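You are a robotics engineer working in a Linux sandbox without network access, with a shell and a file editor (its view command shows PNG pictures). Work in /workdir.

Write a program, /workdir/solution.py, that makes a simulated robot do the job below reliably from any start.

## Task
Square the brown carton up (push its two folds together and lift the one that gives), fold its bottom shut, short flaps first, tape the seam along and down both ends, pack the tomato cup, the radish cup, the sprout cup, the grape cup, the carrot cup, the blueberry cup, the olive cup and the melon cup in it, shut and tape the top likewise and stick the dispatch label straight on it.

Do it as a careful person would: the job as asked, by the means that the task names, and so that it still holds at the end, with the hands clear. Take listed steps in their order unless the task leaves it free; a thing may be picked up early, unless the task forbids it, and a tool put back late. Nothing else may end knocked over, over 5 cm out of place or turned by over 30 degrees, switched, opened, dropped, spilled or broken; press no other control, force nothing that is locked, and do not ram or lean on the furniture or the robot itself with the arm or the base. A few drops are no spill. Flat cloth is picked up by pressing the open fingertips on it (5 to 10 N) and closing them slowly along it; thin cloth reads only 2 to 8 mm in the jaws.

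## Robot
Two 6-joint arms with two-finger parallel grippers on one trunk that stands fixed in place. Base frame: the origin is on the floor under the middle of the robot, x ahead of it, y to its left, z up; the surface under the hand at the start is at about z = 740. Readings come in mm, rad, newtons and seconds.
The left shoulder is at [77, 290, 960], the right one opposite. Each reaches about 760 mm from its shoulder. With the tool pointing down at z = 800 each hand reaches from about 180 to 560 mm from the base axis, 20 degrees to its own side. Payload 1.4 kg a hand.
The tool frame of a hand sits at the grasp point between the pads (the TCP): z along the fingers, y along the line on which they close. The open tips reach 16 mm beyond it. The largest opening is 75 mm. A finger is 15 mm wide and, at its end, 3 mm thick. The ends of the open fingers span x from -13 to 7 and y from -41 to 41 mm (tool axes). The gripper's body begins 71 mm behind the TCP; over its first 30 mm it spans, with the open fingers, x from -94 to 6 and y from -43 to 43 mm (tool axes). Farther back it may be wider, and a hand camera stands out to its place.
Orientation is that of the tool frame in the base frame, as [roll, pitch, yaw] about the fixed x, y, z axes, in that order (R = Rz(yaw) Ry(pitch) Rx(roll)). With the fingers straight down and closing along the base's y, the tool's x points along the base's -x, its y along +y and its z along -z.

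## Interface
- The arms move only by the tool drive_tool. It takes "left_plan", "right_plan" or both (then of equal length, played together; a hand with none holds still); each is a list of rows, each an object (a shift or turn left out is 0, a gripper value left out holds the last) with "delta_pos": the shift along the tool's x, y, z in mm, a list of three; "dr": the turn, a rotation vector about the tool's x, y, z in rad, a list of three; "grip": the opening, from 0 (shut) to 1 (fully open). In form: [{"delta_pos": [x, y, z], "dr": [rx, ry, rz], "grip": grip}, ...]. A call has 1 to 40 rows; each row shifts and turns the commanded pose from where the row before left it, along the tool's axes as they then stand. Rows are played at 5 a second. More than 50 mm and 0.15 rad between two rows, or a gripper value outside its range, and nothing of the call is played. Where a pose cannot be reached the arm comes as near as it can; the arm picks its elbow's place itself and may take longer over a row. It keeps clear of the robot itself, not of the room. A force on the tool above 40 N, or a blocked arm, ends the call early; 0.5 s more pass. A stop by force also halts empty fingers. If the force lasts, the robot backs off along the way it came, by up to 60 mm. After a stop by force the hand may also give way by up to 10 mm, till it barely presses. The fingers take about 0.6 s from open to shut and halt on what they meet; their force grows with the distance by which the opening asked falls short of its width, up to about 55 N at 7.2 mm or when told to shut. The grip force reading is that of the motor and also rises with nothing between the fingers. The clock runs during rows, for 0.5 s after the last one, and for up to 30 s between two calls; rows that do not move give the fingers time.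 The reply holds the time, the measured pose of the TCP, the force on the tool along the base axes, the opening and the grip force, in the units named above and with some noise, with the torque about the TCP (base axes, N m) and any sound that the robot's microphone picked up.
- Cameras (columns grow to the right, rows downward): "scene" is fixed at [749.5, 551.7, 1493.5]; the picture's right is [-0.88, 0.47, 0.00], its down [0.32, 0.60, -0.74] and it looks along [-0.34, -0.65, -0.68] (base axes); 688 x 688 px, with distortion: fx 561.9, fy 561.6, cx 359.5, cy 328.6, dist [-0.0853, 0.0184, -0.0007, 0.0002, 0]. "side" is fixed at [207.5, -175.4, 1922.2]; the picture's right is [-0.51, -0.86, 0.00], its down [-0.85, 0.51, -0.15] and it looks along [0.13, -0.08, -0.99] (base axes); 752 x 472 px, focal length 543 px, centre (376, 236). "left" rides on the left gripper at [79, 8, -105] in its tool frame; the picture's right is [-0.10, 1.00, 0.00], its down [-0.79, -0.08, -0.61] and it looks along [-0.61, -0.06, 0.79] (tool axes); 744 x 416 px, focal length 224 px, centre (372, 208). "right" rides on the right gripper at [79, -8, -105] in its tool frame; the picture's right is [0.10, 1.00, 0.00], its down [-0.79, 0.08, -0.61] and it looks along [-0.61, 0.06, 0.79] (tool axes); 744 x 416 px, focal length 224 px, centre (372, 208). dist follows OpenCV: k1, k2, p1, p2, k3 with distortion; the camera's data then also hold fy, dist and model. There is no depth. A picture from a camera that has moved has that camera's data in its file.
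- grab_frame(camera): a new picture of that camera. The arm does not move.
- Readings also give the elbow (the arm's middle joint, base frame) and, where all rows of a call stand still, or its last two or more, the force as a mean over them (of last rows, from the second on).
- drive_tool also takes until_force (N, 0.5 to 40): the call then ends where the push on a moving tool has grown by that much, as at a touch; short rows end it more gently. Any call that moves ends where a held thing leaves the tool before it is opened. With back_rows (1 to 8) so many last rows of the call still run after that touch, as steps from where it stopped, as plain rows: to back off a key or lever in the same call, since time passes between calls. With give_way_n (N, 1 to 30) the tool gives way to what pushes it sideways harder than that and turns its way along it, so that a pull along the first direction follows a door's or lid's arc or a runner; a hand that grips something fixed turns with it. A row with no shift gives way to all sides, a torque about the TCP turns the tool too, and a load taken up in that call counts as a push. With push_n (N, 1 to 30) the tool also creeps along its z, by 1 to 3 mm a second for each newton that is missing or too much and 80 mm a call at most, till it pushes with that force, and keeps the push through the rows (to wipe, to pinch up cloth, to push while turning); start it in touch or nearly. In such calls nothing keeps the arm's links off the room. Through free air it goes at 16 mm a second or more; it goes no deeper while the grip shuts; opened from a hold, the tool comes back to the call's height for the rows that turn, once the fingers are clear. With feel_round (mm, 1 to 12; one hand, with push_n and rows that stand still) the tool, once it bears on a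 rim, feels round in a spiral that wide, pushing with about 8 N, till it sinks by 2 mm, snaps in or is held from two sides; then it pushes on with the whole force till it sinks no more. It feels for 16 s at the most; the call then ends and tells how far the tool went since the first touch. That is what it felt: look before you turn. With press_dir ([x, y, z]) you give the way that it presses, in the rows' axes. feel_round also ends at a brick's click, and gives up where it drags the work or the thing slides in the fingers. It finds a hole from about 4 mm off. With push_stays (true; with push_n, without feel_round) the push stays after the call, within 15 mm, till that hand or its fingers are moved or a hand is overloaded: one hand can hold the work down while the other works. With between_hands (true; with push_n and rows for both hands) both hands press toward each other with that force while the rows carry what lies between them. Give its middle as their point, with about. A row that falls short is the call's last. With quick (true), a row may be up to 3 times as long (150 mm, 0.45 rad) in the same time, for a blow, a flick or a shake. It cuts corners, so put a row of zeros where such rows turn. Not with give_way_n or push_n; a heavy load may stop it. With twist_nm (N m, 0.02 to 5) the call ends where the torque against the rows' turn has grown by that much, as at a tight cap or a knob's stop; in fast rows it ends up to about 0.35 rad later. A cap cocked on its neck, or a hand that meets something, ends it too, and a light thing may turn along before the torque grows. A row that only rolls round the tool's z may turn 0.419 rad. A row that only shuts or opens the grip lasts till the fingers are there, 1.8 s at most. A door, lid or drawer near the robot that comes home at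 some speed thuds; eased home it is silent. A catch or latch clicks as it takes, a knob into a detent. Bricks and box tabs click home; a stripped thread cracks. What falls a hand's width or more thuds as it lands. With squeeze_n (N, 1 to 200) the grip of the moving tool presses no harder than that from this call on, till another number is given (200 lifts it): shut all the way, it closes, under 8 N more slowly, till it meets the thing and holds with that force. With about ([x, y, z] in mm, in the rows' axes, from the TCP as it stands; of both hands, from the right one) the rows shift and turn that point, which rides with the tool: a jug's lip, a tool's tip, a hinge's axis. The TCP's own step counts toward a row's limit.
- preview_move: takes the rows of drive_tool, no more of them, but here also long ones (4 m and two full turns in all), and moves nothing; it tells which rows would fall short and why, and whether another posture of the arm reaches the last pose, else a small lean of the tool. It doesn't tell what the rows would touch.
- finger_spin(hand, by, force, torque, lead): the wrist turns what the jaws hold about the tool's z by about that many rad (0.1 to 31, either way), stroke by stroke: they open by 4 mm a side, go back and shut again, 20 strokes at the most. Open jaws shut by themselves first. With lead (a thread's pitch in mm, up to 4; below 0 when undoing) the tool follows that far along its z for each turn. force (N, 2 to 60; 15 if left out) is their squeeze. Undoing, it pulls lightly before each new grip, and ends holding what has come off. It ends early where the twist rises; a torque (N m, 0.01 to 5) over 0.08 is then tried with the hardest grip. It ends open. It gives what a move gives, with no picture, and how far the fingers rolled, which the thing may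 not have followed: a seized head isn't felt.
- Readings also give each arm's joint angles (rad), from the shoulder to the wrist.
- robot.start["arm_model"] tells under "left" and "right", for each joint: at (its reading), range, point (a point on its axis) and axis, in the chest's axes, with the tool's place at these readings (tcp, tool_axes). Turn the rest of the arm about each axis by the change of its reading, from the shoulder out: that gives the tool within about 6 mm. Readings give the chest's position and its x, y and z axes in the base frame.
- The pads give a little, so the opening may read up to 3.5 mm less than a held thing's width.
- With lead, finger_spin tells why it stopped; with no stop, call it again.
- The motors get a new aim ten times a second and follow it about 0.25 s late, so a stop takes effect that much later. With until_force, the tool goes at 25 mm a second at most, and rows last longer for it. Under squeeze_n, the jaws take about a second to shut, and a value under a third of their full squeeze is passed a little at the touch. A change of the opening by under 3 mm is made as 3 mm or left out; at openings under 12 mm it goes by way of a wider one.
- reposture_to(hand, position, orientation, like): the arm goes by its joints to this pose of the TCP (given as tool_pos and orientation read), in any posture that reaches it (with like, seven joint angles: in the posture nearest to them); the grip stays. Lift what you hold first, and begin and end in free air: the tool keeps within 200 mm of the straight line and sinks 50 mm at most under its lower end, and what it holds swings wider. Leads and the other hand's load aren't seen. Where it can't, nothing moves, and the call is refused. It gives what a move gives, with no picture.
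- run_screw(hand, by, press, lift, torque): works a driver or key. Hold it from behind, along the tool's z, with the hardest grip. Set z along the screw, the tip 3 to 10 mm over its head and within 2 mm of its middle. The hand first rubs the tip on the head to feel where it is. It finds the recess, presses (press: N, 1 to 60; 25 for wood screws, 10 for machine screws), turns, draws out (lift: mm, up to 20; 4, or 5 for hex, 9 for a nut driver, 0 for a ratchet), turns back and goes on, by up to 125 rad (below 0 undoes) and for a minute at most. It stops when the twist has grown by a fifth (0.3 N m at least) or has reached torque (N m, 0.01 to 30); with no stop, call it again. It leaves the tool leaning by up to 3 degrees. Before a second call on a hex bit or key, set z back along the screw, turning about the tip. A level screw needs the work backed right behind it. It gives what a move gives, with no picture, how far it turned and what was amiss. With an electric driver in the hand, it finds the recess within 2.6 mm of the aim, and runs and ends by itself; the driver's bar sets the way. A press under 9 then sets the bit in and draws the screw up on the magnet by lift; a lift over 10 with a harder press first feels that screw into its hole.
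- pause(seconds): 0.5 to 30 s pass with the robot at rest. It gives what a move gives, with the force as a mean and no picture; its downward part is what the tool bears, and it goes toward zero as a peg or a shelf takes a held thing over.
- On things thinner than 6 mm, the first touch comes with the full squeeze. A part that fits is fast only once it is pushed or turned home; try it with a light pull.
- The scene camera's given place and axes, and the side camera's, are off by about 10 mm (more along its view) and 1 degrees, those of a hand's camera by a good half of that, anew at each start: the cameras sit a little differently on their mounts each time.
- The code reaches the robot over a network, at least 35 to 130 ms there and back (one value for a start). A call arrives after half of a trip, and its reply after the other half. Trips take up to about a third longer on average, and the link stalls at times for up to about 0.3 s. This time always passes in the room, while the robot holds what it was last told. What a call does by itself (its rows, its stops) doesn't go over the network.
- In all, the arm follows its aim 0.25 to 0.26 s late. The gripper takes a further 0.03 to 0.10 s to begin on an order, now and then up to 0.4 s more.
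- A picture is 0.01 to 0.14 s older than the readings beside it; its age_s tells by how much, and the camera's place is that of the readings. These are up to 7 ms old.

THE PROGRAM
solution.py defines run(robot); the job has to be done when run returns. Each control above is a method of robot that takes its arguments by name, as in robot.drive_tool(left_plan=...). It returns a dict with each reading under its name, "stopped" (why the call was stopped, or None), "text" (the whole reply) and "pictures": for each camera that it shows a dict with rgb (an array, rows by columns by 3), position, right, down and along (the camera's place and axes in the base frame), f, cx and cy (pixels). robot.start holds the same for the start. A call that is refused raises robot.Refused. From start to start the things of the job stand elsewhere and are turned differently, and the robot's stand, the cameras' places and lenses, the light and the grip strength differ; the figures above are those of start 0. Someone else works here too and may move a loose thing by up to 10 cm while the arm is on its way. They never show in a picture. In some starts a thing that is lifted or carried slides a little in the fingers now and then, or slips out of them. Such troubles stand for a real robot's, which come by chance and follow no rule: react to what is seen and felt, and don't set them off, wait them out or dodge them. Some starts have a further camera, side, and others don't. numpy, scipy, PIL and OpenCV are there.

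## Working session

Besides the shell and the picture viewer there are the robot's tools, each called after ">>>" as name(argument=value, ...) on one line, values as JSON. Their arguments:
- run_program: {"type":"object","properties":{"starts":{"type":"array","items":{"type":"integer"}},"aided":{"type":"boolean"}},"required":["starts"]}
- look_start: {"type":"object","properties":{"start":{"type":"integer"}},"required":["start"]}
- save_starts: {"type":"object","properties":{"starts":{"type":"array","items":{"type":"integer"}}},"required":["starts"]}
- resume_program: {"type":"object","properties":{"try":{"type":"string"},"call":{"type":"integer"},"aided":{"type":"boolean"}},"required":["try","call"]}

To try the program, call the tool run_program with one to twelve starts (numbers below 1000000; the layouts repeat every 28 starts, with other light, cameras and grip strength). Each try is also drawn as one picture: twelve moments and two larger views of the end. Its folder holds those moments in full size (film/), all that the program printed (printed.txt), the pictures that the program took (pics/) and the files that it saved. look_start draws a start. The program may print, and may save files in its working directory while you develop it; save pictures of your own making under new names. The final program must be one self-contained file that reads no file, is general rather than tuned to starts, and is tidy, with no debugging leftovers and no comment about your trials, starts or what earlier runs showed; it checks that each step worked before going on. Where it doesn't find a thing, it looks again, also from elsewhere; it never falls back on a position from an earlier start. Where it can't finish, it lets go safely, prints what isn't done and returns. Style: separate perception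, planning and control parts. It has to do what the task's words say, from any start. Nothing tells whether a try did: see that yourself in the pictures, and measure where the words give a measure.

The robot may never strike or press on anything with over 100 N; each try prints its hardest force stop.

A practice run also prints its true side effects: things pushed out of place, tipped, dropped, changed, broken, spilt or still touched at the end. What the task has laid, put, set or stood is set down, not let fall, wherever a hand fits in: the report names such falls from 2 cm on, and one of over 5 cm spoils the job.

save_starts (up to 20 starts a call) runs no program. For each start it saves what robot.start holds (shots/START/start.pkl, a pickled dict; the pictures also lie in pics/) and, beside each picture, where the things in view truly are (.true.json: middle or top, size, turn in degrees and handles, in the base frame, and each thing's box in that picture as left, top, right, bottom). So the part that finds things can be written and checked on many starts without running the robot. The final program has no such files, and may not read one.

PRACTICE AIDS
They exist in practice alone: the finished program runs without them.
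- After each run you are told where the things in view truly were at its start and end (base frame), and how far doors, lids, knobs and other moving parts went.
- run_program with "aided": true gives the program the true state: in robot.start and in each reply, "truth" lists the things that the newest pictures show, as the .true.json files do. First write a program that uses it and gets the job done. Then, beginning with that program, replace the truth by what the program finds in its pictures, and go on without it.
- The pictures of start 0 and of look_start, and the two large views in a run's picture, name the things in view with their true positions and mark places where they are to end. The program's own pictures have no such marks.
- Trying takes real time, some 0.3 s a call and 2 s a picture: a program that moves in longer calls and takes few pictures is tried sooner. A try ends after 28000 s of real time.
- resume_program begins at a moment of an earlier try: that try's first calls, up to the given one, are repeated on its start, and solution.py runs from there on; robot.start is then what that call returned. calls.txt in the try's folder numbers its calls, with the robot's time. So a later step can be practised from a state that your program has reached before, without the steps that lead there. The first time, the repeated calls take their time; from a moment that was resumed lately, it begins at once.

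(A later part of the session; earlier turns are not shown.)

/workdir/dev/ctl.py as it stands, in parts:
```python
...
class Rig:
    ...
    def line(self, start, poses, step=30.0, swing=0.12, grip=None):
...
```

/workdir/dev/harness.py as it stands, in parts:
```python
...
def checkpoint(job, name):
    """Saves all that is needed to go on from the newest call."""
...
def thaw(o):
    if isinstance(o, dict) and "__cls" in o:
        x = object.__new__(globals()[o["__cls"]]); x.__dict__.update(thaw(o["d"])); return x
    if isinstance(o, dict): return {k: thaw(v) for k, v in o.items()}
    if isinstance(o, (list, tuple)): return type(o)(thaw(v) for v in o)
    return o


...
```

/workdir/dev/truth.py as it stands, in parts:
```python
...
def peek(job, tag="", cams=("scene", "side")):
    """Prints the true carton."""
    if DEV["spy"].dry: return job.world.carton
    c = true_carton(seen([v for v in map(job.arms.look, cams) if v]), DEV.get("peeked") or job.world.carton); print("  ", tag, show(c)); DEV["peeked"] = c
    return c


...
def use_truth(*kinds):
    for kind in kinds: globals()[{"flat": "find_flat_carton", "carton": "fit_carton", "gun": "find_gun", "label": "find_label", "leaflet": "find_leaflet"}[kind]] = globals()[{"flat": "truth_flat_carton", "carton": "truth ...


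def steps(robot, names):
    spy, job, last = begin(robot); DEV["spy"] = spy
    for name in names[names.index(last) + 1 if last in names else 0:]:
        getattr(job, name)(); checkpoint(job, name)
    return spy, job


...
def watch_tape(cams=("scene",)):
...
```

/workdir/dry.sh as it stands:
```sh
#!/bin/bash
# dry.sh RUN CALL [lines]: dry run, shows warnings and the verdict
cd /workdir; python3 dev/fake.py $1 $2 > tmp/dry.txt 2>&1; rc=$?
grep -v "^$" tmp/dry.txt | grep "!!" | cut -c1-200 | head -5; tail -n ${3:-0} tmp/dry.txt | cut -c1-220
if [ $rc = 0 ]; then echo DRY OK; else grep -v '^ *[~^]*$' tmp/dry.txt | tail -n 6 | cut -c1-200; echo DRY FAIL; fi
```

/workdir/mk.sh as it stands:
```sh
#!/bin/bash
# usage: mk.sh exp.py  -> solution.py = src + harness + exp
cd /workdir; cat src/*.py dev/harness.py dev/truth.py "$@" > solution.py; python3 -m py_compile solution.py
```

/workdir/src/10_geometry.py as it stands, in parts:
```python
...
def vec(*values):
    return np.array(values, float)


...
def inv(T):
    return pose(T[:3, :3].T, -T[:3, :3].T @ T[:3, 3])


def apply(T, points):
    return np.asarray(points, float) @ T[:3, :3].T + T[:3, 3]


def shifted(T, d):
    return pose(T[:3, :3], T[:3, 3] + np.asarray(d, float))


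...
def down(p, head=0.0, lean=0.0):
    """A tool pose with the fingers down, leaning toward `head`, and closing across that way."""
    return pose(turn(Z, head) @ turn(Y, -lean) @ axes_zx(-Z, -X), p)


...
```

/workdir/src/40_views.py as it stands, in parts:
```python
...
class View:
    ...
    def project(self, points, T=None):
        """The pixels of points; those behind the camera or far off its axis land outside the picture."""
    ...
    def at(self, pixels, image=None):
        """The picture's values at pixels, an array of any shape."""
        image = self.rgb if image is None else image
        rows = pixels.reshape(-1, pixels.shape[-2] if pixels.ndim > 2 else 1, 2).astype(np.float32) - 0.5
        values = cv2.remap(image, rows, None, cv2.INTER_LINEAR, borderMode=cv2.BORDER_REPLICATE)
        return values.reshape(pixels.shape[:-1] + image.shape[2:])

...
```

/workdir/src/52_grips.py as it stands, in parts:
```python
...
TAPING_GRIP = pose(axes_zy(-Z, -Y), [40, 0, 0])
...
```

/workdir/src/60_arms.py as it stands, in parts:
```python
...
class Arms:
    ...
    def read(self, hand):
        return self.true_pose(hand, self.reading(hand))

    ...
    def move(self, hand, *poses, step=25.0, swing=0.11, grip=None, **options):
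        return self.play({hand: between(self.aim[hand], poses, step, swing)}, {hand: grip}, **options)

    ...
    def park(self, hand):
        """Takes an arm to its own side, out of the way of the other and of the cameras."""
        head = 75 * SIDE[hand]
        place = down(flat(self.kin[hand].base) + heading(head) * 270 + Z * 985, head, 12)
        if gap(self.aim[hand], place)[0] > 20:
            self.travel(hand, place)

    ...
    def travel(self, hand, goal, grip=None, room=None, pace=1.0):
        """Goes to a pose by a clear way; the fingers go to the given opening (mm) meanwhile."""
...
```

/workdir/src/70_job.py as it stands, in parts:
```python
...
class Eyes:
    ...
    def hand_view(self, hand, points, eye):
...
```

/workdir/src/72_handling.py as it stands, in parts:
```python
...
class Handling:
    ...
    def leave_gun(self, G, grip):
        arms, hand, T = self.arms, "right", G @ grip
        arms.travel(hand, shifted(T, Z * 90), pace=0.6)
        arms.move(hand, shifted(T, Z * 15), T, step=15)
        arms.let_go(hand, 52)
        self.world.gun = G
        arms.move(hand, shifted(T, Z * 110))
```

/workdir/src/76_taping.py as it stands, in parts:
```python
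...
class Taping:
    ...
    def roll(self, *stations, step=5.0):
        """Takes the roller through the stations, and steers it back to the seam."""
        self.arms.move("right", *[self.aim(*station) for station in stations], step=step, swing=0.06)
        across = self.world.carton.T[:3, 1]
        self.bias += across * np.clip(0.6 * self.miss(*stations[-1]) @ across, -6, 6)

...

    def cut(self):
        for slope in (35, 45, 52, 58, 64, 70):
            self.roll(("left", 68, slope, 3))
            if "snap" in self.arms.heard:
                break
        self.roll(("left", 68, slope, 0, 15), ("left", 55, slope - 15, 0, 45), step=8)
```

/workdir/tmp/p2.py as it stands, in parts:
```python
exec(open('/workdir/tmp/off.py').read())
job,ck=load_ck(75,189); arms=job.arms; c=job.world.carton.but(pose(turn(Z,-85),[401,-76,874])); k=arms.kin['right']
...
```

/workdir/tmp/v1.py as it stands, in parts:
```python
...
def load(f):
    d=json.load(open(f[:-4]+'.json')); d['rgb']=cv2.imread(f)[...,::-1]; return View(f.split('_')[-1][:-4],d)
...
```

```bash
cd /workdir && head -24 runs/077_start11/printed.txt | cut -c1-150; ls runs/077_start11/pics | tail -5; ls runs/077_start11/film; sed -n 1,40p mont.py
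```

```text
   carton at [401. -76. 874.] yaw -85 pitch -0 roll 0 skew 92 up [97, 93, 90, 89] low [1, 0, 0, 0]
   ('right', 70, 115, 0, 4)     read [149.  -2. -20.] true [149.   1. -18.] b115 c [0. 0.] -85 90 89 
   ('right', 70, 115, 6)        read [138.  -5. -20.] true [143.  -1. -19.] b115 c [0. 0.] -85 90 89 
   ('right', 35, 115, 6)        read [137.  -3.  13.] true [144.   1.  13.] b115 c [0. 0.] -85 90 89 rip
   ('right', 3, 115, 6)         read [137.  -2.  44.] true [144.   2.  45.] b115 c [0. 0.] -85 90 89 rip
   ('right', -2, 115)           read [144.   5.  52.] true [146.   7.  53.] b115 c [0. 0.] -85 90 89 
   ('top', 135, 115, 0, 8)      read [136.   3.  73.] true [141.   7.  73.] b114 c [0. 0.] -85 90 89 
   ('top', 115, 115, 1)         read [116.  -0.  64.] true [118.   2.  66.] b115 c [0. 0.] -85 90 89 
   ('top', 113, 115, 8)         read [116.  -1.  59.] true [115.   4.  66.] b115 c [0. 0.] -85 90 90 rip
   ('top', 90, 105, 8)          read [95. -1. 59.] true [95.  5. 65.] b105 c [0. 0.] -85 90 90 rip
   ('top', 60, 85, 9)           read [67. -1. 60.] true [67.  3. 65.] b85 c [0. 0.] -85 90 90 rip
   ('top', 0, 65, 9)            read [ 7. -1. 62.] true [ 7.  2. 65.] b64 c [ 0. -4.] -85 90 90 rip, 
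   ('top', -50, 50, 9)          read [-50.   2.  62.] true [-51.   6.  64.] b51 c [ 0. -4.] -85 90 90 rip, 
   ('top', -90, 35, 9)          read [-90.   2.  61.] true [-89.   5.  64.] b36 c [ 0. -4.] -85 90 90 rip, 
   ('top', -115, 25, 9)         read [-118.    3.   60.] true [-115.    6.   64.] b27 c [ 0. -4.] -85 90 90 rip
== tape1 done: call 231, t 459
   ('top', -118, 25, 9)         read [-121.    2.   60.] true [-118.    4.   63.] b27 c [ 0. -4.] -85 90 90 
   ('top', -122, 25, 0, 2)      read [-124.   -1.   66.] true [-124.    2.   65.] b27 c [ 0. -4.] -85 90 90 
   ('left', 5, 25, 0, 5)        read [-149.   -0.   45.] true [-149.    3.   45.] b27 c [ 0. -4.] -85 90 90 
   ('left', 10, 25, 6)          read [-140.   -2.   39.] true [-144.    0.   38.] b26 c [ 0. -4.] -85 90 90 rip
   ('left', 40, 25, 6)          read [-140.   -1.   11.] true [-144.    0.   10.] b26 c [ 1. -4.] -85 90 90 rip
   ('left', 68, 25, 6)          read [-140.   -1.  -17.] true [-144.    0.  -16.] b26 c [ 1. -4.] -85 90 90 
== tape2 done: call 245, t 480
   ('left', 68, 35, 3)          read [-140.   -0.  -19.] true [-144.    2.  -21.] b36 c [ 1. -4.] -85 90 90 
295_scene.png
296_scene.json
296_scene.png
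297_side.json
297_side.png
00_380s.png
01_411s.png
02_417s.png
03_421s.png
04_428s.png
05_453s.png
06_470s.png
07_476s.png
08_482s.png
09_486s.png
10_490s.png
11_491s.png
import sys,glob,cv2,numpy as np,os
# mont.py run pattern [cols] [scale] [first:last]
run=sys.argv[1]
if run=='last': run=sorted(glob.glob('runs/*'),key=os.path.getmtime)[-1]
elif not os.path.isdir(run): run=glob.glob(f'runs/{int(run):03d}_*')[0]
pats=sys.argv[2].split(',')
fs=sorted(f for p in pats for f in glob.glob(f'{run}/pics/*{p}*.png') if not os.path.basename(f).startswith('000'))
cols=int(sys.argv[3]) if len(sys.argv)>3 else 2
sc=float(sys.argv[4]) if len(sys.argv)>4 else 1
if len(sys.argv)>5 and sys.argv[5]!=':':
    a,b=sys.argv[5].split(':'); fs=fs[int(a) if a else None:int(b) if b else None]
crop=[int(v) for v in sys.argv[6].split(',')] if len(sys.argv)>6 else None
ims=[]
for f in fs:
    im=cv2.imread(f)
    if crop: im=im[crop[1]:crop[3],crop[0]:crop[2]]
    im=cv2.resize(im,None,fx=sc,fy=sc,interpolation=cv2.INTER_AREA if sc<1 else cv2.INTER_CUBIC)
    cv2.putText(im,os.path.basename(f)[:-4],(4,14),0,0.5,(0,255,255),1); ims.append(im)
H=max(i.shape[0] for i in ims);W=max(i.shape[1] for i in ims)
rows=(len(ims)+cols-1)//cols
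out=np.zeros((rows*H,cols*W,3),np.uint8)
for k,i in enumerate(ims): out[k//cols*H:k//cols*H+i.shape[0],k%cols*W:k%cols*W+i.shape[1]]=i
cv2.imwrite('tmp/m.png',out); print(run,len(ims),out.shape)
```

View /workdir/runs/077_start11/film.png

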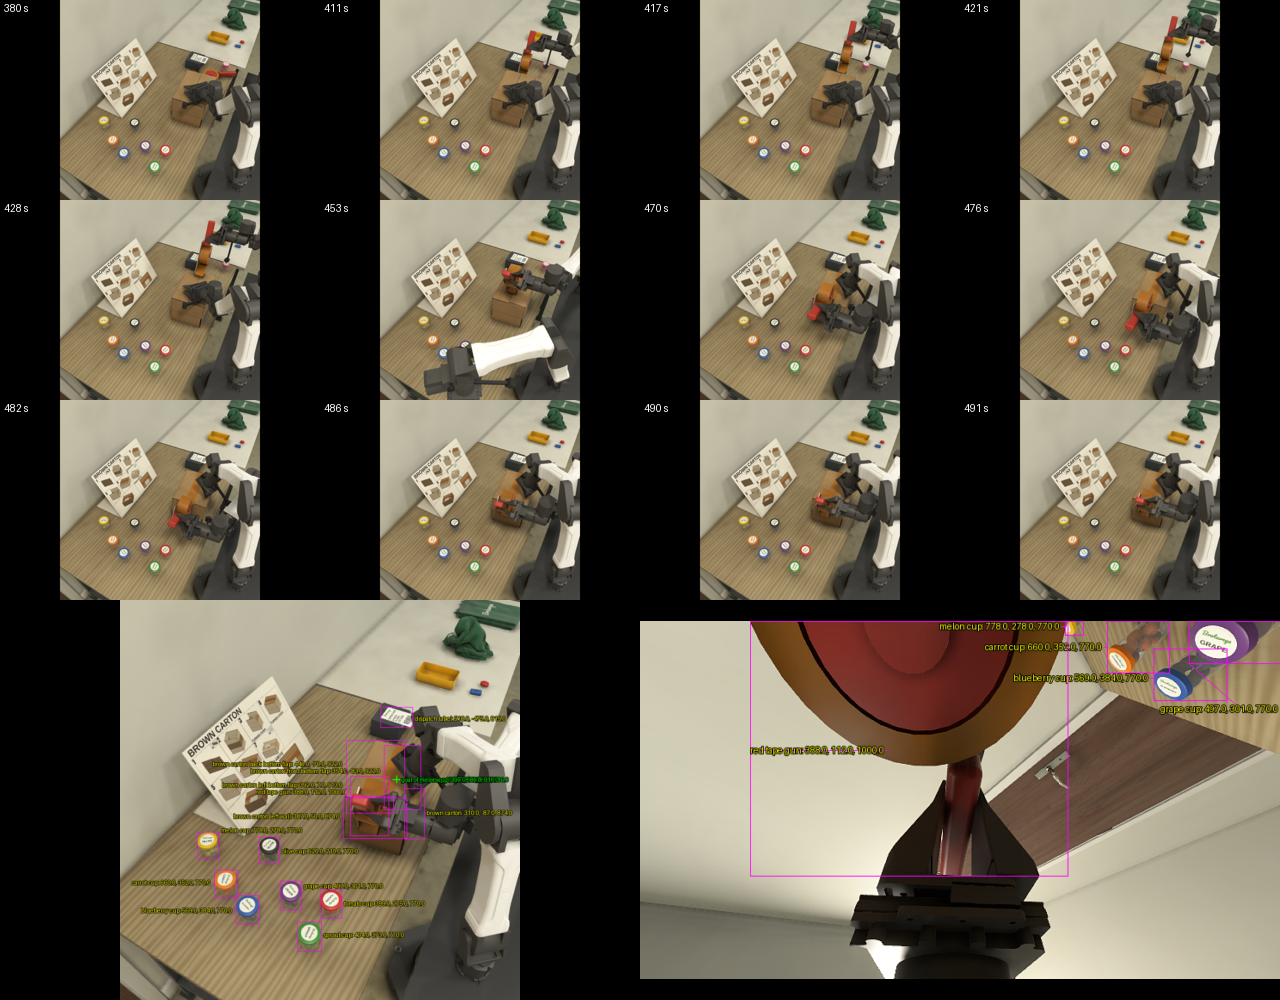

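```bash
cd /workdir && ls runs/*/rec_* | tail -20; cat src/40_views.py; cat tmp/off.py
```

```text
runs/074_start11/rec_carton_092.pkl
runs/074_start11/rec_carton_116.pkl
runs/074_start11/rec_carton_134.pkl
runs/074_start11/rec_gun_050.pkl
runs/074_start11/rec_gun_052.pkl
runs/075_start11/rec_carton_090.pkl
runs/075_start11/rec_carton_114.pkl
runs/075_start11/rec_carton_132.pkl
runs/075_start11/rec_carton_145.pkl
runs/075_start11/rec_carton_167.pkl
runs/075_start11/rec_gun_050.pkl
runs/075_start11/rec_gun_052.pkl
runs/076_start11/rec_carton_193.pkl
runs/076_start11/rec_gun_195.pkl
runs/077_start11/rec_carton_193.pkl
runs/077_start11/rec_gun_195.pkl


# ===================================================== perception: pictures

class View:
    """A picture, with the lens and the pose of the camera that took it."""

    def __init__(self, camera, picture):
        self.camera = camera
        self.rgb = np.asarray(picture["rgb"], np.float32)
        self.rgb *= 200 / max(float(np.percentile(self.rgb[::4, ::4], 98)), 5.0)
        self.focal = vec(picture["f"], picture.get("fy", picture["f"]))
        self.centre = vec(picture["cx"], picture["cy"])
        self.dist = np.array(picture.get("dist", np.zeros(5)), float)
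        self.T = self.given = pose(axes_zx(picture["along"], picture["right"]), picture["position"])
        self.joints = self.torques = self.mount = None
        self.robot = np.zeros((0, 4))

    @property
    def eye(self):
        return self.T[:3, 3]

    def project(self, points, T=None):
        """The pixels of points; those behind the camera or far off its axis land outside the picture."""
        T = self.T if T is None else T
        local = (np.asarray(points, float) - T[:3, 3]) @ T[:3, :3]
        depth = np.maximum(local[..., 2], 1e-3)
        x, y = np.clip(local[..., 0] / depth, -3, 3), np.clip(local[..., 1] / depth, -3, 3)
        if self.dist.any():
            k1, k2, p1, p2, k3 = self.dist
            r = x * x + y * y
            s = 1 + r * (k1 + r * (k2 + r * k3))
            x, y = x * s + 2 * p1 * x * y + p2 * (r + 2 * x * x), y * s + p1 * (r + 2 * y * y) + 2 * p2 * x * y
        return np.stack([x, y], -1) * self.focal + self.centre

    def on_plane(self, pixel, height):
        """Where the ray through a pixel meets a level plane."""
        K = np.array([[self.focal[0], 0, self.centre[0]], [0, self.focal[1], self.centre[1]], [0, 0, 1]])
        xy = cv2.undistortPoints(np.array(pixel, float).reshape(1, 1, 2), K, self.dist).ravel()
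        ray = self.T[:3, :3] @ np.append(xy, 1)
        return self.eye + ray * (height - self.eye[2]) / ray[2]

    def inside(self, pixels, margin=2.0):
        size = vec(*self.rgb.shape[1::-1])
        return ((pixels > margin) & (pixels < size - margin)).all(-1)

    def at(self, pixels, image=None):
        """The picture's values at pixels, an array of any shape."""
        image = self.rgb if image is None else image
        rows = pixels.reshape(-1, pixels.shape[-2] if pixels.ndim > 2 else 1, 2).astype(np.float32) - 0.5
        values = cv2.remap(image, rows, None, cv2.INTER_LINEAR, borderMode=cv2.BORDER_REPLICATE)
        return values.reshape(pixels.shape[:-1] + image.shape[2:])

    def grain(self, points):
        """The mm that a pixel covers at points of a level plane, in its coarser direction."""
        ray = np.asarray(points, float) - self.eye
        return np.abs(ray @ self.T[:3, 2]) / self.focal[0] * np.linalg.norm(ray, axis=-1) / np.maximum(-ray[..., 2], 1)


def plane_grid(low, high, step, height):
    x, y = np.meshgrid(np.arange(low[0], high[0], step), np.arange(low[1], high[1], step), indexing="ij")
    return np.stack([x, y, np.full_like(x, height)], -1).astype(float)


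def disc(radius):
    return cv2.getStructuringElement(cv2.MORPH_ELLIPSE, (2 * radius + 1, 2 * radius + 1))


def peaks(score, least, radius, count):
    """The places of the highest local maxima of a map."""
    found = np.argwhere((score >= cv2.dilate(score, disc(radius))) & (score > least))
    return sorted(map(tuple, found), key=lambda at: -score[at])[:count]


# ------------------------------------------------------------------ the lids

STICKER_RADIUS = 19.4
LID_COLOURS = {"tomato": (0.66, 0.22, 0.18), "radish": (0.84, 0.44, 0.58), "sprout": (0.27, 0.51, 0.25),
               "grape": (0.36, 0.23, 0.43), "carrot": (0.84, 0.49, 0.22), "blueberry": (0.23, 0.34, 0.59),
               "olive": (0.19, 0.18, 0.17), "melon": (0.87, 0.73, 0.27)}


def sticker_outline(view, white, centre):
    """Fits the rim of a lid's white sticker near a guess: its middle, and the ring's colours against the white."""
    angles = np.linspace(0, 2 * math.pi, 36, endpoint=False)
    rays, radii = np.column_stack([np.cos(angles), np.sin(angles), 0 * angles]), np.arange(0, 31, 0.5)
    waves = np.column_stack([np.ones(36), rays[:, :2], np.cos(2 * angles), np.sin(2 * angles)])
    rim, weights = np.full(36, STICKER_RADIUS), np.ones(36)
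    for _ in range(3):
        pixels = view.project(centre + rays[:, None] * (radii[None, :, None] * rim[:, None, None] / STICKER_RADIUS))
        if not view.inside(pixels[:, :52], 0.5).all():
            return None
        profile = view.at(pixels, white)
        paper = np.percentile(profile[:, 10:36], 80)
        dark = 42 + profile[:, 42:54].argmin(1)
        level = (paper + np.median(profile[np.arange(36), dark])) / 2
        bright = (profile > level) & (np.arange(len(radii)) < dark[:, None])
        last = np.where(bright, np.arange(len(radii)), 0).max(1)
        a, b = profile[np.arange(36), last], profile[np.arange(36), last + 1]
        found = (last + np.clip((a - level) / np.maximum(a - b, 1e-3), 0, 1)) * 0.5 * rim / STICKER_RADIUS
        for _ in range(5):
            shape = np.linalg.lstsq(waves * weights[:, None], found * weights, rcond=None)[0]
            misses = found - waves @ shape
            weights = 1 / np.sqrt(1 + (misses / 0.5) ** 2)
        centre, rim = centre + vec(shape[1], shape[2], 0), shape[0] + waves[:, 3:] @ shape[3:]
        if not 15 < shape[0] < 26 or norm(shape[3:]) > 2.6:
            return None
    if np.percentile(np.abs(misses), 85) > 0.35 + 0.22 * view.grain(centre):
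        return None
    colours = view.at(view.project(centre + rays[:, None] * (rim[:, None] * vec(0.3, 0.5, 0.65, 0.8, 1.2))[..., None]))
    paper = colours[:, :4].reshape(-1, 3)
    paper = paper[paper.min(1) >= np.percentile(paper.min(1), 60)].mean(0)
    if paper.min() < 0.7 * paper.max():
        return None
    return centre, colours[:, 4] / paper, shape[0]


def lid_name(ring):
    """The cup whose lid has this ring of colours, or None. Blur and gloss mix some white into them."""
    colour = np.median(ring, axis=0)
    if np.percentile(np.linalg.norm(ring - colour, axis=1), 80) > 0.2:
        return None
    misses = {name: min(norm(colour - (np.array(c) * (1 - haze) + haze)) + 0.1 * haze for haze in (-0.1, 0, 0.1, 0.2, 0.3))
              for name, c in LID_COLOURS.items()}
    name = min(misses, key=misses.get)
    return name if misses[name] < 0.17 else None


def find_lids(view, height=TABLE + CUP_HEIGHT, low=(-50, -900), high=(950, 750)):
    """The middles of the upright cups' lids that a picture shows at a height, by name."""
    grid, white = plane_grid(low, high, 2.0, height), view.rgb.min(2)
    pixels = view.project(grid)
    plain = view.at(pixels, white)
    unlettered = cv2.morphologyEx(plain, cv2.MORPH_CLOSE, disc(3))
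    steps = []
    for way in map(heading, range(0, 360, 30)):
        inner, outer = (np.roll(image, np.round(-way[:2] * cells).astype(int), (0, 1))
                        for image, cells in ((unlettered, 6.5), (plain, 12)))
        steps.append((np.minimum(inner, unlettered) - outer) / (unlettered + 15))
    score = np.min(steps, axis=0) * (view.inside(pixels) & (view.grain(grid) < 5.0))
    lids = {}
    for at in peaks(cv2.blur(score.astype(np.float32), (3, 3)), 0.1, 10, 24):
        outline = sticker_outline(view, white, grid[at])
        name = outline and lid_name(outline[1])
        if name and name not in lids:
            lids[name] = outline[0]
    return lids
import sys,pickle,glob,os,numpy as np
sys.path.insert(0,'/workdir/tmp')
src=''.join(open(f).read() for f in sorted(glob.glob('/workdir/src/*.py')))+open('/workdir/dev/harness.py').read()+open('/workdir/dev/truth.py').read()
exec(compile(src,'src','exec'),globals())
from lay import truth
def load_ck(run,call=None):
    fs=sorted(glob.glob(f'/workdir/runs/{str(run).zfill(3)}*/ck_{call or "*"}_*.pkl')); ck=pickle.load(open(fs[0],'rb')); return revive(ck,type('S',(),dict(truth={},start={}))()),ck
def load_views(run,name='views.pkl'):
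    return [thaw(v) for v in pickle.load(open(glob.glob(f'/workdir/runs/{str(run).zfill(3)}*/{name}')[0],'rb'))]
```

```bash
cd /workdir && cat > tmp/g1.py <<'E'
exec(open('/workdir/tmp/off.py').read())
ims=[]
for f in ('runs/075_start11/rec_gun_050.pkl','runs/077_start11/rec_gun_195.pkl'):
    r=thaw(pickle.load(open(f,'rb'))); v=r['views'][0]; G=r['truth']
    for w in (28,):
        u,vv=np.meshgrid(np.arange(-70,260,0.4),np.arange(90,-60,-0.4))
        P=apply(G,np.stack([u,vv,np.full_like(u,w)],-1))
        im=v.at(v.project(P)).clip(0,255).astype(np.uint8).copy()
        for a in range(-50,260,25): cv2.line(im,(int((a+70)/.4),0),(int((a+70)/.4),6),(255,255,0)); cv2.putText(im,str(a),(int((a+70)/.4)-10,18),0,.35,(255,255,0))
        for a in range(-50,90,25): cv2.putText(im,str(a),(0,int((90-a)/.4)),0,.35,(255,255,0))
        cv2.circle(im,(int(301/.4),int(122/.4)),int(14.5/.4),(0,255,255),1)
        ims.append(im); print(apply(inv(G),v.eye))
cv2.imwrite('tmp/m.png',np.vstack(ims)[...,::-1])
E
python tmp/g1.py
```

```text
[   1.8 -163.8  262.2]
[-49.9 -99.2 267.4]
```

View /workdir/tmp/m.png

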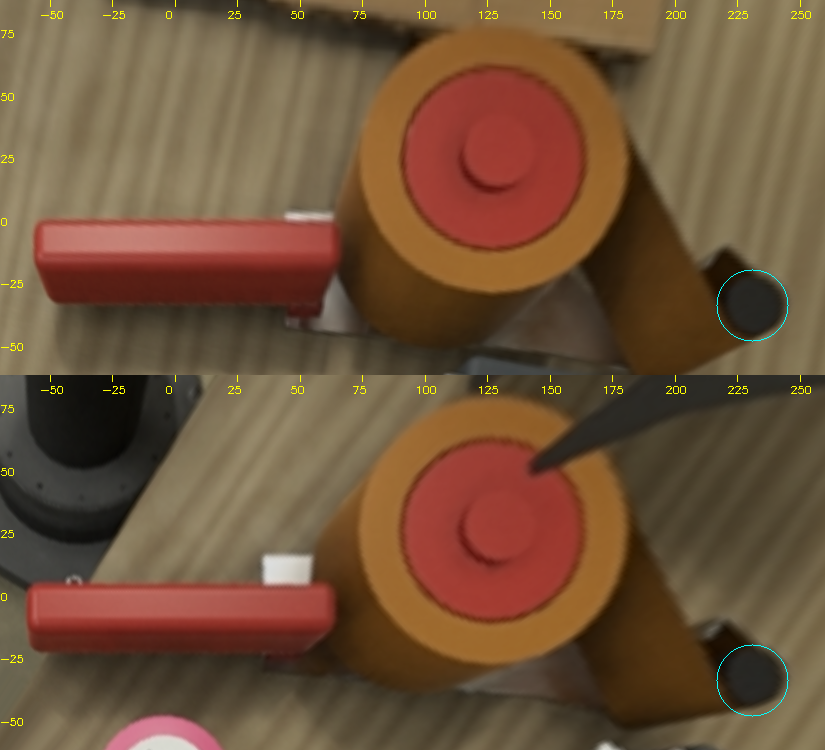

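```bash
cd /workdir && grep -l snap runs/*/printed.txt; for r in $(grep -l snap runs/*/printed.txt); do echo $r; grep -B3 -A1 snap $r | cut -c1-230; done | head -60
```

```text
runs/020_start11/printed.txt
runs/061_start11/printed.txt
runs/062_start11/printed.txt
runs/063_start11/printed.txt
runs/064_start11/printed.txt
runs/076_start11/printed.txt
runs/020_start11/printed.txt
  File "solution.py", line 438, in run
    to(490,105,830,b,j=True); to(490,105,766,b); to(490,105,760,b,8); to(440,105,760,b,8); g.snap('scene')
    ~~^^^^^^^^^^^^^^^^^^^^^^
runs/061_start11/printed.txt
  2 266.4 go:1066          R[ 389  -41 1129] e[-4  1 10] a5 F[1 0 1] o21.8 heard: rip
('top', -30, 75, 5) err [18.7 -1.4 -3. ] b70 [0.9 0.  1.2] 21.8       lw=89 lbf=97 bbf=90 fbf=90 ([311.0, -85.0, 874.0], -86.0, 90)
('top', -80, 70, 5) err [13.2  1.2 -4.4] b66 [-1.8 -5.4 -3.4] 21.8       lw=89 lbf=97 bbf=90 ltf=0 fbf=90 ([312.0, -85.0, 874.0], -86.0, 90)
  7 271.3 go:1066          R[ 383   32 1175] e[-6  5  2] a4 F[ 3  4 -1] o21.8 heard: snap
('top', -80, 70, 0, 40) err [0.1 4.7 3.3] b68 [ 2.7  4.2 -1.4] 21.8       lw=89 lbf=97 bbf=90 ltf=0 bw=90 ([312.0, -85.0, 874.0], -86.0, 90)
runs/062_start11/printed.txt
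  3 278.2 go:1068          R[ 383  114 1114] e[-2  2  3] a4 F[ 0 -2 -1] o21.8 heard: snap
('top', -115, 55, 5) err [-3.4  7.3 -4.8] b55 [ 0.2 -1.7 -1.4]       lbf=97 lw=89 fbf=90 bbf=90 ([312.0, -85.0, 874.0], -86.0, 90)
runs/063_start11/printed.txt
('rc', 30, 115, 5) true [123.  -14.3  63.6] b118 felt [ 4.5  5.8 -6.2] [318.0, -87.0] [90.8, 90.9]
('rc', 75, 100, 2) true [137.  -19.7  59.6] b98 felt [ 4.5  2.8 -4.2] [318.0, -87.0] [90.8, 90.9]
('top', 120, 90, 0) true [126.3  -8.5  65.6] b87 felt [ 11.1   3.6 -10.4] [318.0, -87.0] [90.8, 90.9]
 28 265.0 go:1076          R[ 416 -208 1104] e[-5 -2  4] a3 F[-4 -5 -8] o21.8 heard: snap
('top', 115, 85, 9) true [141.7 -40.5  31.7] b76 felt [ 2.5  2.1 -4.7] [318.0, -87.0] [90.8, 90.9]
runs/064_start11/printed.txt
 11 255.6 go:1078          R[ 406 -246 1086] e[-4 -9  1] a6 F[-2 -5 -7] o21.8 heard: rip
('top', 95, 100, 8) true [142.4 -54.   18.8] b87 felt [ 2.2  5.3 -4.2] [318.0, -87.0] [90.8, 90.9]
('top', 60, 85, 9) true [142.  -48.4  29.9] b63 felt [-6.3  8.8  2.8] [318.0, -87.0] [90.8, 90.9]
 16 265.2 run:1115         L[ 439  121 1010] e[ 2 -4 10] a3 F[ 4 -4  0] o34.9 heard: snap
('top', 0, 65, 9) true [142.7 -16.7  50.6] b58 felt [ -2.4   1.6 -10. ] [320.0, 46.0] [51.7, 53.5]
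runs/076_start11/printed.txt
   ('top', 113, 115, 8)         read [140. -35.   9.] true [145. -34.   9.] b109 c [0. 1.] -85 90 89 rip
   ('top', 90, 105, 8)          read [139. -51.  -1.] true [146. -50.  -1.] b94 c [0. 1.] -85 90 89 
   ('top', 60, 85, 9)           read [138. -62.  10.] true [144. -63.  12.] b67 c [0. 1.] -85 90 89 
223 438.6 run_along:1666   L[414 139 991] e[ 1 -1  6] a2 F[ 3 -3  0] o33.8 heard: snap, rip
   ('top', 0, 65, 9)            read [ 10. -19.  38.] true [ 10. -16.  38.] b62 c [-130.    1.] -86 53 51 
```

```bash
cd /workdir && cat > dev/x4.py <<'E'

def run(robot):
    use_truth("flat", "carton", "gun", "label", "leaflet"); watch_tape()
    spy, job = steps(robot, ["survey", "make_room", "square_up", "stand_up", "fold_bottom", "tape1", "tape2"])
    t, arms = job.taping, job.arms
    t.roll(("left", 68, 30, 0.3))
    arms.move("left", shifted(arms.read("left"), Z * 25), step=8)
    arms.travel("left", down(vec(300, 520, 1000), 30))
    for slope in (45, 52, 58, 64, 70, 76, 82):
        t.roll(("left", 68, slope, 0.5))
        if "snap" in arms.heard: break
    peek(job)
    t.roll(("left", 68, slope, 0, 30), step=8)
    t.roll(("left", 58, slope - 15, 0, 60), step=8)
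    peek(job)
E
./mk.sh dev/x4.py && ./dry.sh 77 245 6
```

```text
DRY OK
```

>>> resume_program(try="077_start11", call=245, aided=true)

```text
start 11: the program ran to its end; ended at 508 s after 26 calls; force stops 0; side effects: cup gun is still touched; picture: runs/078_start11/film.png
truly, at the start (base frame, mm): brown carton middle [435.0, 65.0, 742.0], turned -90.0 degrees; tomato cup middle [408.0, 251.0, 770.0], turned 72.0 degrees; brown carton inside top [393.0, 65.0, 828.0], turned -90.0 degrees; radish cup middle [323.0, -532.0, 770.0], turned 174.0 degrees; sprout cup middle [404.0, 373.0, 770.0], turned 97.0 degrees; grape cup middle [504.0, 273.0, 770.0], turned 157.0 degrees; carrot cup middle [660.0, 352.0, 770.0], turned 110.0 degrees; blueberry cup middle [569.0, 384.0, 770.0], turned 164.0 degrees; olive cup middle [620.0, 210.0, 770.0], turned -94.0 degrees; melon cup middle [778.0, 278.0, 770.0], turned -145.0 degrees; dispatch label middle [510.0, -475.0, 815.0], turned -90.0 degrees; brown carton back bottom flap middle [344.0, -105.0, 752.0], turned to 0.0 degrees (shut 90.0, open 0.0); brown carton front bottom flap middle [344.0, 65.0, 742.0], turned to 0.0 degrees (shut 90.0, open 0.0); brown carton left bottom flap middle [348.0, 105.0, 749.0], turned to 0.0 degrees (shut 90.0, open 0.0); brown carton back wall middle [435.0, -105.0, 752.0], turned to 178.0 degrees (shut 90.0, open 0.0); brown carton left wall middle [435.0, 105.0, 749.0], turned to 2.0 degrees (shut 90.0, open 0.0)
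truly, at the end (base frame, mm): brown carton middle [307.0, -136.0, 874.0], turned -88.0 degrees; tomato cup middle [399.0, 275.0, 770.0], turned 77.0 degrees; brown carton inside top [394.0, -134.0, 916.0], turned -88.0 degrees; radish cup middle [323.0, -532.0, 770.0], turned 174.0 degrees; sprout cup middle [404.0, 373.0, 770.0], turned 97.0 degrees; grape cup middle [497.0, 301.0, 770.0], turned 159.0 degrees; carrot cup middle [660.0, 352.0, 770.0], turned 110.0 degrees; blueberry cup middle [569.0, 384.0, 770.0], turned 164.0 degrees; olive cup middle [620.0, 210.0, 770.0], turned -94.0 degrees; melon cup middle [778.0, 278.0, 770.0], turned -145.0 degrees; dispatch label middle [510.0, -475.0, 815.0], turned -90.0 degrees; red tape gun middle [386.0, 137.0, 1014.0], turned -85.0 degrees; brown carton left wall middle [390.0, -4.0, 874.0], turned to 92.1 degrees (shut 90.0, open 0.0); brown carton left bottom flap middle [393.0, -47.0, 913.0], turned to 96.7 degrees (shut 90.0, open 0.0); brown carton left top flap middle [390.0, -4.0, 787.0], turned to 1.0 degrees (shut 90.0, open 0.0); brown carton back bottom flap middle [437.0, -126.0, 922.0], turned to 90.2 degrees (shut 90.0, open 0.0)
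truly, parts that move: brown carton back bottom flap turns from 90 (shut) to 0 (open) degrees: 0 at the start, 0 to 90.4 on the way, 90.2 at the end; brown carton front bottom flap turns from 90 (shut) to 0 (open) degrees: 0 at the start, 0 to 90.4 on the way, 90.3 at the end; brown carton left bottom flap turns from 90 (shut) to 0 (open) degrees: 0 at the start, 0 to 97.3 on the way, 96.7 at the end; brown carton back wall turns from 90 (shut) to 0 (open) degrees: 178 at the start, 87.9 to 178 on the way, 87.9 at the end; brown carton left wall turns from 90 (shut) to 0 (open) degrees: 2 at the start, 2 to 92.1 on the way, 92.1 at the end; brown carton right bottom flap turns from 90 (shut) to 0 (open) degrees: 93 at the start, 93 to 93 on the way, 93 at the end; brown carton left top flap turns from 90 (shut) to 0 (open) degrees: 1.1 at the start, 1 to 1.1 on the way, 1 at the end
   ('left', 68, 30, 0.3)        read [-143.   -3.  -19.] true [-144.   -1.  -20.] b30 c [ 1. -4.] -85 90 90 
   ('left', 68, 45, 0.5)        read [-142.   -1.  -18.] true [-145.   -0.  -20.] b46 c [ -0. -13.] -88 90 90 
   ('left', 68, 52, 0.5)        read [-144.    0.  -18.] true [-148.    1.  -19.] b53 c [  3. -12.] -88 90 90 
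   ('left', 68, 58, 0.5)        read [-142.    0.  -17.] true [-146.    1.  -18.] b59 c [ 12. -12.] -88 90 90 
   ('left', 68, 64, 0.5)        read [-144.   -0.  -17.] true [-148.    0.  -17.] b65 c [ 19. -12.] -88 90 90 
   ('left', 68, 70, 0.5)        read [-143.    0.  -16.] true [-147.    1.  -16.] b70 c [ 29. -12.] -88 90 90 
   ('left', 68, 76, 0.5)        read [-147.    0.  -15.] true [-150.    1.  -14.] b77 c [ 37. -12.] -88 90 90 
   ('left', 68, 82, 0.5)        read [-144.    0.  -16.] true [-149.    0.  -15.] b83 c [ 54. -12.] -88 90 90 
    at [ 394. -131.  874.] yaw -88 pitch 0 roll 0 skew 92 up [97, 93, 90, 90] low [1, 0, 0, 0]
266 504.9 roll:1680        R[ 387   92 1051] e[-3 -1  2] a1 F[ 1 -1 -1] o21.8 heard: snap
   ('left', 68, 82, 0, 30)      read [-176.    0.  -16.] true [-179.    4.  -14.] b83 c [ 54. -12.] -88 90 90 snap
   ('left', 58, 67, 0, 60)      read [-209.    1.   -6.] true [-210.    3.   -6.] b69 c [ 54. -12.] -88 90 90 
    at [ 394. -131.  874.] yaw -88 pitch 0 roll -0 skew 92 up [97, 93, 90, 90] low [1, 0, 0, 0]
```

```bash
cd /workdir && ls runs/078_start11/pics | tail -8; python mont.py 78 scene 3 2.4 -6: 380,200,560,440
```

```text
307_scene.json
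307_scene.png
309_scene.json
309_scene.png
310_scene.json
310_scene.png
311_side.json
311_side.png
runs/078_start11 6 (1152, 1296, 3)
```

View /workdir/tmp/m.png

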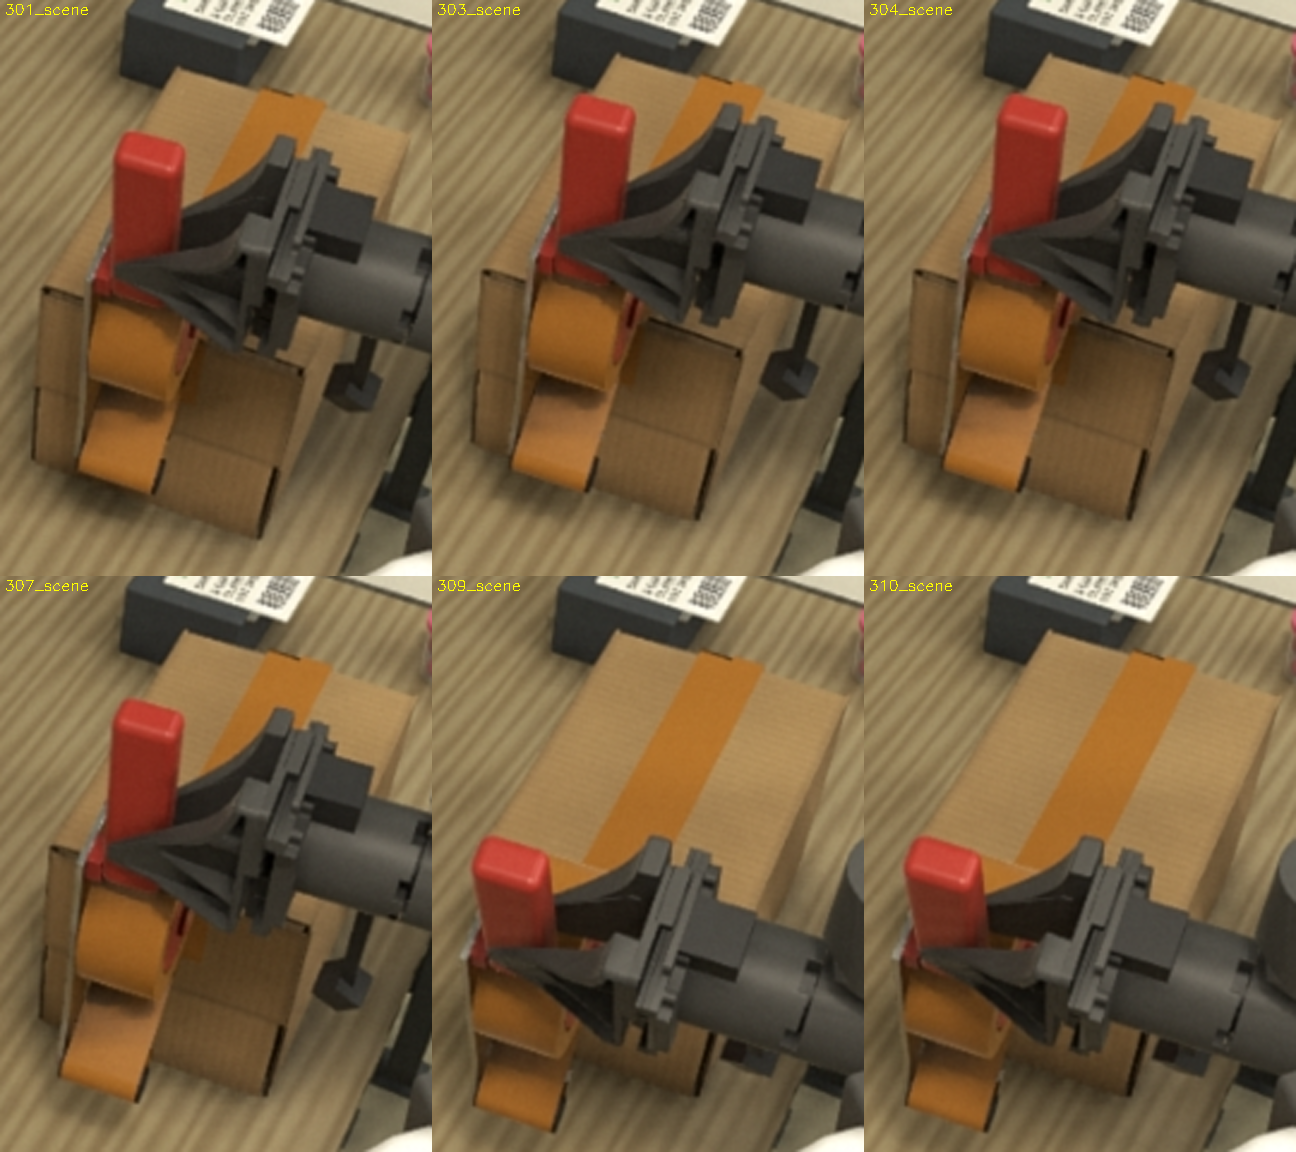

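```bash
cd /workdir && python - <<'E'
p='src/76_taping.py'; s=open(p).read()
a=s.index("    def cut(self):")
s=s[:a]+'''    def cut(self):
        """Draws the gun off the wall till the tape parts."""
        arms = self.arms
        self.roll(("left", 68, 30, 0, 8), step=8)
        for off, s, slope in ((60, 62, 40), (105, 50, 45), (135, 30, 45)):
            self.roll(("left", s, slope, 0, off), step=12)
            if "snap" in arms.heard:
                break
        arms.move("left", shifted(arms.read("left"), Z * 25), step=8)
'''
open(p,'w').write(s)
E
cat > dev/x4.py <<'E'

def run(robot):
    use_truth("flat", "carton", "gun", "label", "leaflet"); watch_tape()
    spy, job = steps(robot, ["survey", "make_room", "square_up", "stand_up", "fold_bottom", "tape1", "tape2", "tape3"])
    t, arms = job.taping, job.arms
    arms.park("left")
    job.handling.leave_gun(job.gun_rest, TAPING_GRIP)
    c = peek(job); job.world.carton = c
    job.eyes.hand_view("left", apply(c.T, [[-129, 0, 0]]), apply(c.T, [-330, -30, 110]))
    job.eyes.hand_view("right", apply(c.T, [[129, 0, 0]]), apply(c.T, [330, -30, 110]))
    checkpoint(job, "taped")
E
./mk.sh dev/x4.py && ./dry.sh 77 245 6
```

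```text
248 484.2 roll:1680        R[ 372  268 1028] e[  1 -16  -3] a3 F[0 0 0] o21.8 !! right margin -9.00 q=None
249 485.5 roll:1680        R[ 372  268 1028] e[  4 -46 -23] a3 F[0 0 0] o21.8 !! right margin -9.00 q=None
252 501.6 leave_gun:1530   R[ 608 -304 1062] e[ 8  0 13] a3 F[0 0 0] o21.8 !! right margin -9.00 q=None
248 484.2 roll:1680        R[ 372  268 1028] e[  1 -16  -3] a3 F[0 0 0] o21.8 !! right margin -9.00 q=None
249 485.5 roll:1680        R[ 372  268 1028] e[  4 -46 -23] a3 F[0 0 0] o21.8 !! right margin -9.00 q=None
== tape3 done: call 250, t 487
252 501.6 leave_gun:1530   R[ 608 -304 1062] e[ 8  0 13] a3 F[0 0 0] o21.8 !! right margin -9.00 q=None
== taped done: call 261, t 522
DRY OK
```

```bash
cd /workdir && python - <<'E'
p='src/76_taping.py'; s=open(p).read()
a=s.index("    def cut(self):")
s=s[:a]+'''    def cut(self):
        """Swings the gun off the wall till the tape parts."""
        arms = self.arms
        self.roll(("left", 68, 28, 0, 10), step=8)
        arms.move("left", shifted(arms.read("left"), Z * 25), step=8)
        arms.travel("left", down(vec(300, 520, 1000), 30))
        for off, s, slope in ((50, 66, 55), (85, 64, 75), (110, 62, 86), (135, 55, 95)):
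            self.roll(("left", s, slope, 0, off), step=12)
            if "snap" in arms.heard:
                break
'''
open(p,'w').write(s)
E
./mk.sh dev/x4.py && ./dry.sh 77 245 6; sed -n 1,75p src/50_paths.py
```

```text
== tape3 done: call 252, t 494
== taped done: call 263, t 524
DRY OK


# ============================================== planning: ways and viewpoints

class PathPlanner:
    """Free moves of one arm in joint space: straight if that is clear, else by two random trees."""

    WEIGHTS = vec(1.0, 1.0, 0.8, 0.55, 0.5, 0.4)

    def __init__(self, kin, room, tool_balls, seed=0):
        self.kin, self.room, self.tool_balls = kin, room, tool_balls
        self.random = np.random.default_rng(seed)
        self.low, self.high = kin.low + 0.1, kin.high - 0.1
        self.low[4], self.high[4], self.high[2] = kin.low[4] + 0.2, kin.high[4] - 0.2, kin.high[2] - 0.35
        self.ends, self.margin = [], 0.0

    def clearance(self, q):
        return self.room.clearance(arm_balls(self.kin, q, self.tool_balls))

    def distance(self, a, b):
        return np.sqrt((((a - b) * self.WEIGHTS) ** 2).sum(-1))

    def free(self, q):
        """Near the ends the path may be as tight as they are; elsewhere it keeps the margin."""
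        need = min([self.margin] + [c - 1 + 60 * self.distance(q, end) for end, c in self.ends])
        return self.clearance(q) >= need

    def open_between(self, a, b):
        count = max(1, math.ceil(self.distance(a, b) / 0.035))
        order = sorted(range(1, count + 1), key=lambda k: -(k & -k))
        return all(self.free(a + (b - a) * k / count) for k in order)

    def plan(self, start, goal):
        self.ends = [(start, self.clearance(start)), (goal, self.clearance(goal))]
        for self.margin, rounds in ((35, 250), (20, 500), (8, 1500)):
            path = [start, goal] if self.open_between(start, goal) else self.grow(start, goal, rounds)
            if path:
                return self.shorten(path)
        return None

    def sample(self, start, goal, spread):
        middle = start + (goal - start) * self.random.random()
        return np.clip(middle + self.random.normal(0, spread, 6) / np.sqrt(self.WEIGHTS), self.low, self.high)

    def grow(self, start, goal, rounds):
        trees = [([start], [-1]), ([goal], [-1])]
        for k in range(rounds):
            mine, other = trees[k % 2], trees[1 - k % 2]
            target = self.sample(start, goal, self.random.choice([0.15, 0.3, 0.6]))
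            if self.extend(mine, target, 2) is not None and self.extend(other, mine[0][-1], 30):
                halves = []
                for nodes, parents in trees:
                    chain, at = [], len(nodes) - 1
                    while at >= 0:
                        chain.append(nodes[at])
                        at = parents[at]
                    halves.append(chain)
                return halves[0][::-1] + halves[1][1:]
        return None

    def extend(self, tree, target, steps):
        """True if the tree has reached the target, False if it came nearer, None if it is stuck."""
        nodes, parents = tree
        at, result = int(np.argmin(self.distance(np.array(nodes), target))), None
        for _ in range(steps):
            far = self.distance(nodes[at], target)
            q = nodes[at] + (target - nodes[at]) * min(1.0, 0.16 / max(far, 1e-9))
            if not self.open_between(nodes[at], q):
                break
            nodes.append(q)
            parents.append(at)
            at, result = len(nodes) - 1, far <= 0.16
            if result:
                break
        return result
```

>>> resume_program(try="077_start11", call=245, aided=true)

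```text
start 11: the program ran to its end; ended at 526 s after 21 calls; force stops 0; side effects: none; picture: runs/079_start11/film.png
truly, at the start (base frame, mm): brown carton middle [435.0, 65.0, 742.0], turned -90.0 degrees; tomato cup middle [408.0, 251.0, 770.0], turned 72.0 degrees; brown carton inside top [393.0, 65.0, 828.0], turned -90.0 degrees; radish cup middle [323.0, -532.0, 770.0], turned 174.0 degrees; sprout cup middle [404.0, 373.0, 770.0], turned 97.0 degrees; grape cup middle [504.0, 273.0, 770.0], turned 157.0 degrees; carrot cup middle [660.0, 352.0, 770.0], turned 110.0 degrees; blueberry cup middle [569.0, 384.0, 770.0], turned 164.0 degrees; olive cup middle [620.0, 210.0, 770.0], turned -94.0 degrees; melon cup middle [778.0, 278.0, 770.0], turned -145.0 degrees; dispatch label middle [510.0, -475.0, 815.0], turned -90.0 degrees; brown carton back bottom flap middle [344.0, -105.0, 752.0], turned to 0.0 degrees (shut 90.0, open 0.0); brown carton front bottom flap middle [344.0, 65.0, 742.0], turned to 0.0 degrees (shut 90.0, open 0.0); brown carton left bottom flap middle [348.0, 105.0, 749.0], turned to 0.0 degrees (shut 90.0, open 0.0); brown carton back wall middle [435.0, -105.0, 752.0], turned to 178.0 degrees (shut 90.0, open 0.0); brown carton left wall middle [435.0, 105.0, 749.0], turned to 2.0 degrees (shut 90.0, open 0.0)
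truly, at the end (base frame, mm): brown carton middle [303.0, -81.0, 874.0], turned -87.0 degrees; tomato cup middle [399.0, 275.0, 770.0], turned 77.0 degrees; brown carton inside top [390.0, -76.0, 916.0], turned -87.0 degrees; radish cup middle [323.0, -532.0, 770.0], turned 174.0 degrees; sprout cup middle [404.0, 373.0, 770.0], turned 97.0 degrees; grape cup middle [497.0, 301.0, 770.0], turned 159.0 degrees; carrot cup middle [660.0, 352.0, 770.0], turned 110.0 degrees; blueberry cup middle [569.0, 384.0, 770.0], turned 164.0 degrees; olive cup middle [620.0, 210.0, 770.0], turned -94.0 degrees; melon cup middle [778.0, 278.0, 770.0], turned -145.0 degrees; dispatch label middle [510.0, -475.0, 815.0], turned -90.0 degrees; brown carton left wall middle [383.0, 54.0, 874.0], turned to 92.1 degrees (shut 90.0, open 0.0); brown carton right wall middle [397.0, -200.0, 874.0], turned to 92.1 degrees (shut 90.0, open 0.0); brown carton right bottom flap middle [393.0, -157.0, 916.0], turned to 93.0 degrees (shut 90.0, open 0.0); brown carton left bottom flap middle [387.0, 11.0, 913.0], turned to 97.2 degrees (shut 90.0, open 0.0); brown carton left top flap middle [383.0, 53.0, 787.0], turned to 1.0 degrees (shut 90.0, open 0.0)
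truly, parts that move: brown carton back bottom flap turns from 90 (shut) to 0 (open) degrees: 0 at the start, 0 to 90.3 on the way, 90.3 at the end; brown carton front bottom flap turns from 90 (shut) to 0 (open) degrees: 0 at the start, 0 to 90.3 on the way, 90.3 at the end; brown carton left bottom flap turns from 90 (shut) to 0 (open) degrees: 0 at the start, 0 to 97.2 on the way, 97.2 at the end; brown carton back wall turns from 90 (shut) to 0 (open) degrees: 178 at the start, 178 to 178 on the way, 178 at the end; brown carton left wall turns from 90 (shut) to 0 (open) degrees: 2 at the start, 2 to 92.1 on the way, 92.1 at the end; brown carton left top flap turns from 90 (shut) to 0 (open) degrees: 1 at the start, 1 to 1 on the way, 1 at the end; brown carton right wall turns from 90 (shut) to 0 (open) degrees: 92.1 at the start, 92.1 to 92.1 on the way, 92.1 at the end; brown carton right bottom flap turns from 90 (shut) to 0 (open) degrees: 93 at the start, 93 to 93 on the way, 93 at the end
   ('left', 68, 28, 0, 10)      read [-155.   -1.  -21.] true [-154.    1.  -21.] b29 c [ 1. -4.] -85 90 90 
   ('left', 66, 55, 0, 50)      read [-197.   -1.  -17.] true [-200.   -0.  -18.] b56 c [ -4. -11.] -87 90 90 
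252 493.2 roll:1680        R[ 380  170 1052] e[-3 -1  0] a1 F[ 0  3 -5] o21.8 heard: snap
   ('left', 64, 75, 0, 85)      read [-230.   -0.  -14.] true [-233.   -0.  -15.] b76 c [ -4. -11.] -87 90 90 snap
== tape3 done: call 253, t 493
    at [390. -73. 874.] yaw -87 pitch 0 roll -0 skew 92 up [97, 93, 90, 89] low [1, 0, 2, 0]
== taped done: call 266, t 526
```

```bash
cd /workdir && python - <<'E'
import cv2,glob,numpy as np
d='runs/079_start11/pics/'
l=sorted(glob.glob(d+'*left.png'))[-1]; r=sorted(glob.glob(d+'*right.png'))[-1]
ims=[cv2.resize(cv2.imread(f)[60:360,200:560],None,fx=1.5,fy=1.5,interpolation=cv2.INTER_CUBIC) for f in (l,r)]
cv2.imwrite('tmp/m.png',np.hstack(ims))
E
```

```text
(no output)
```

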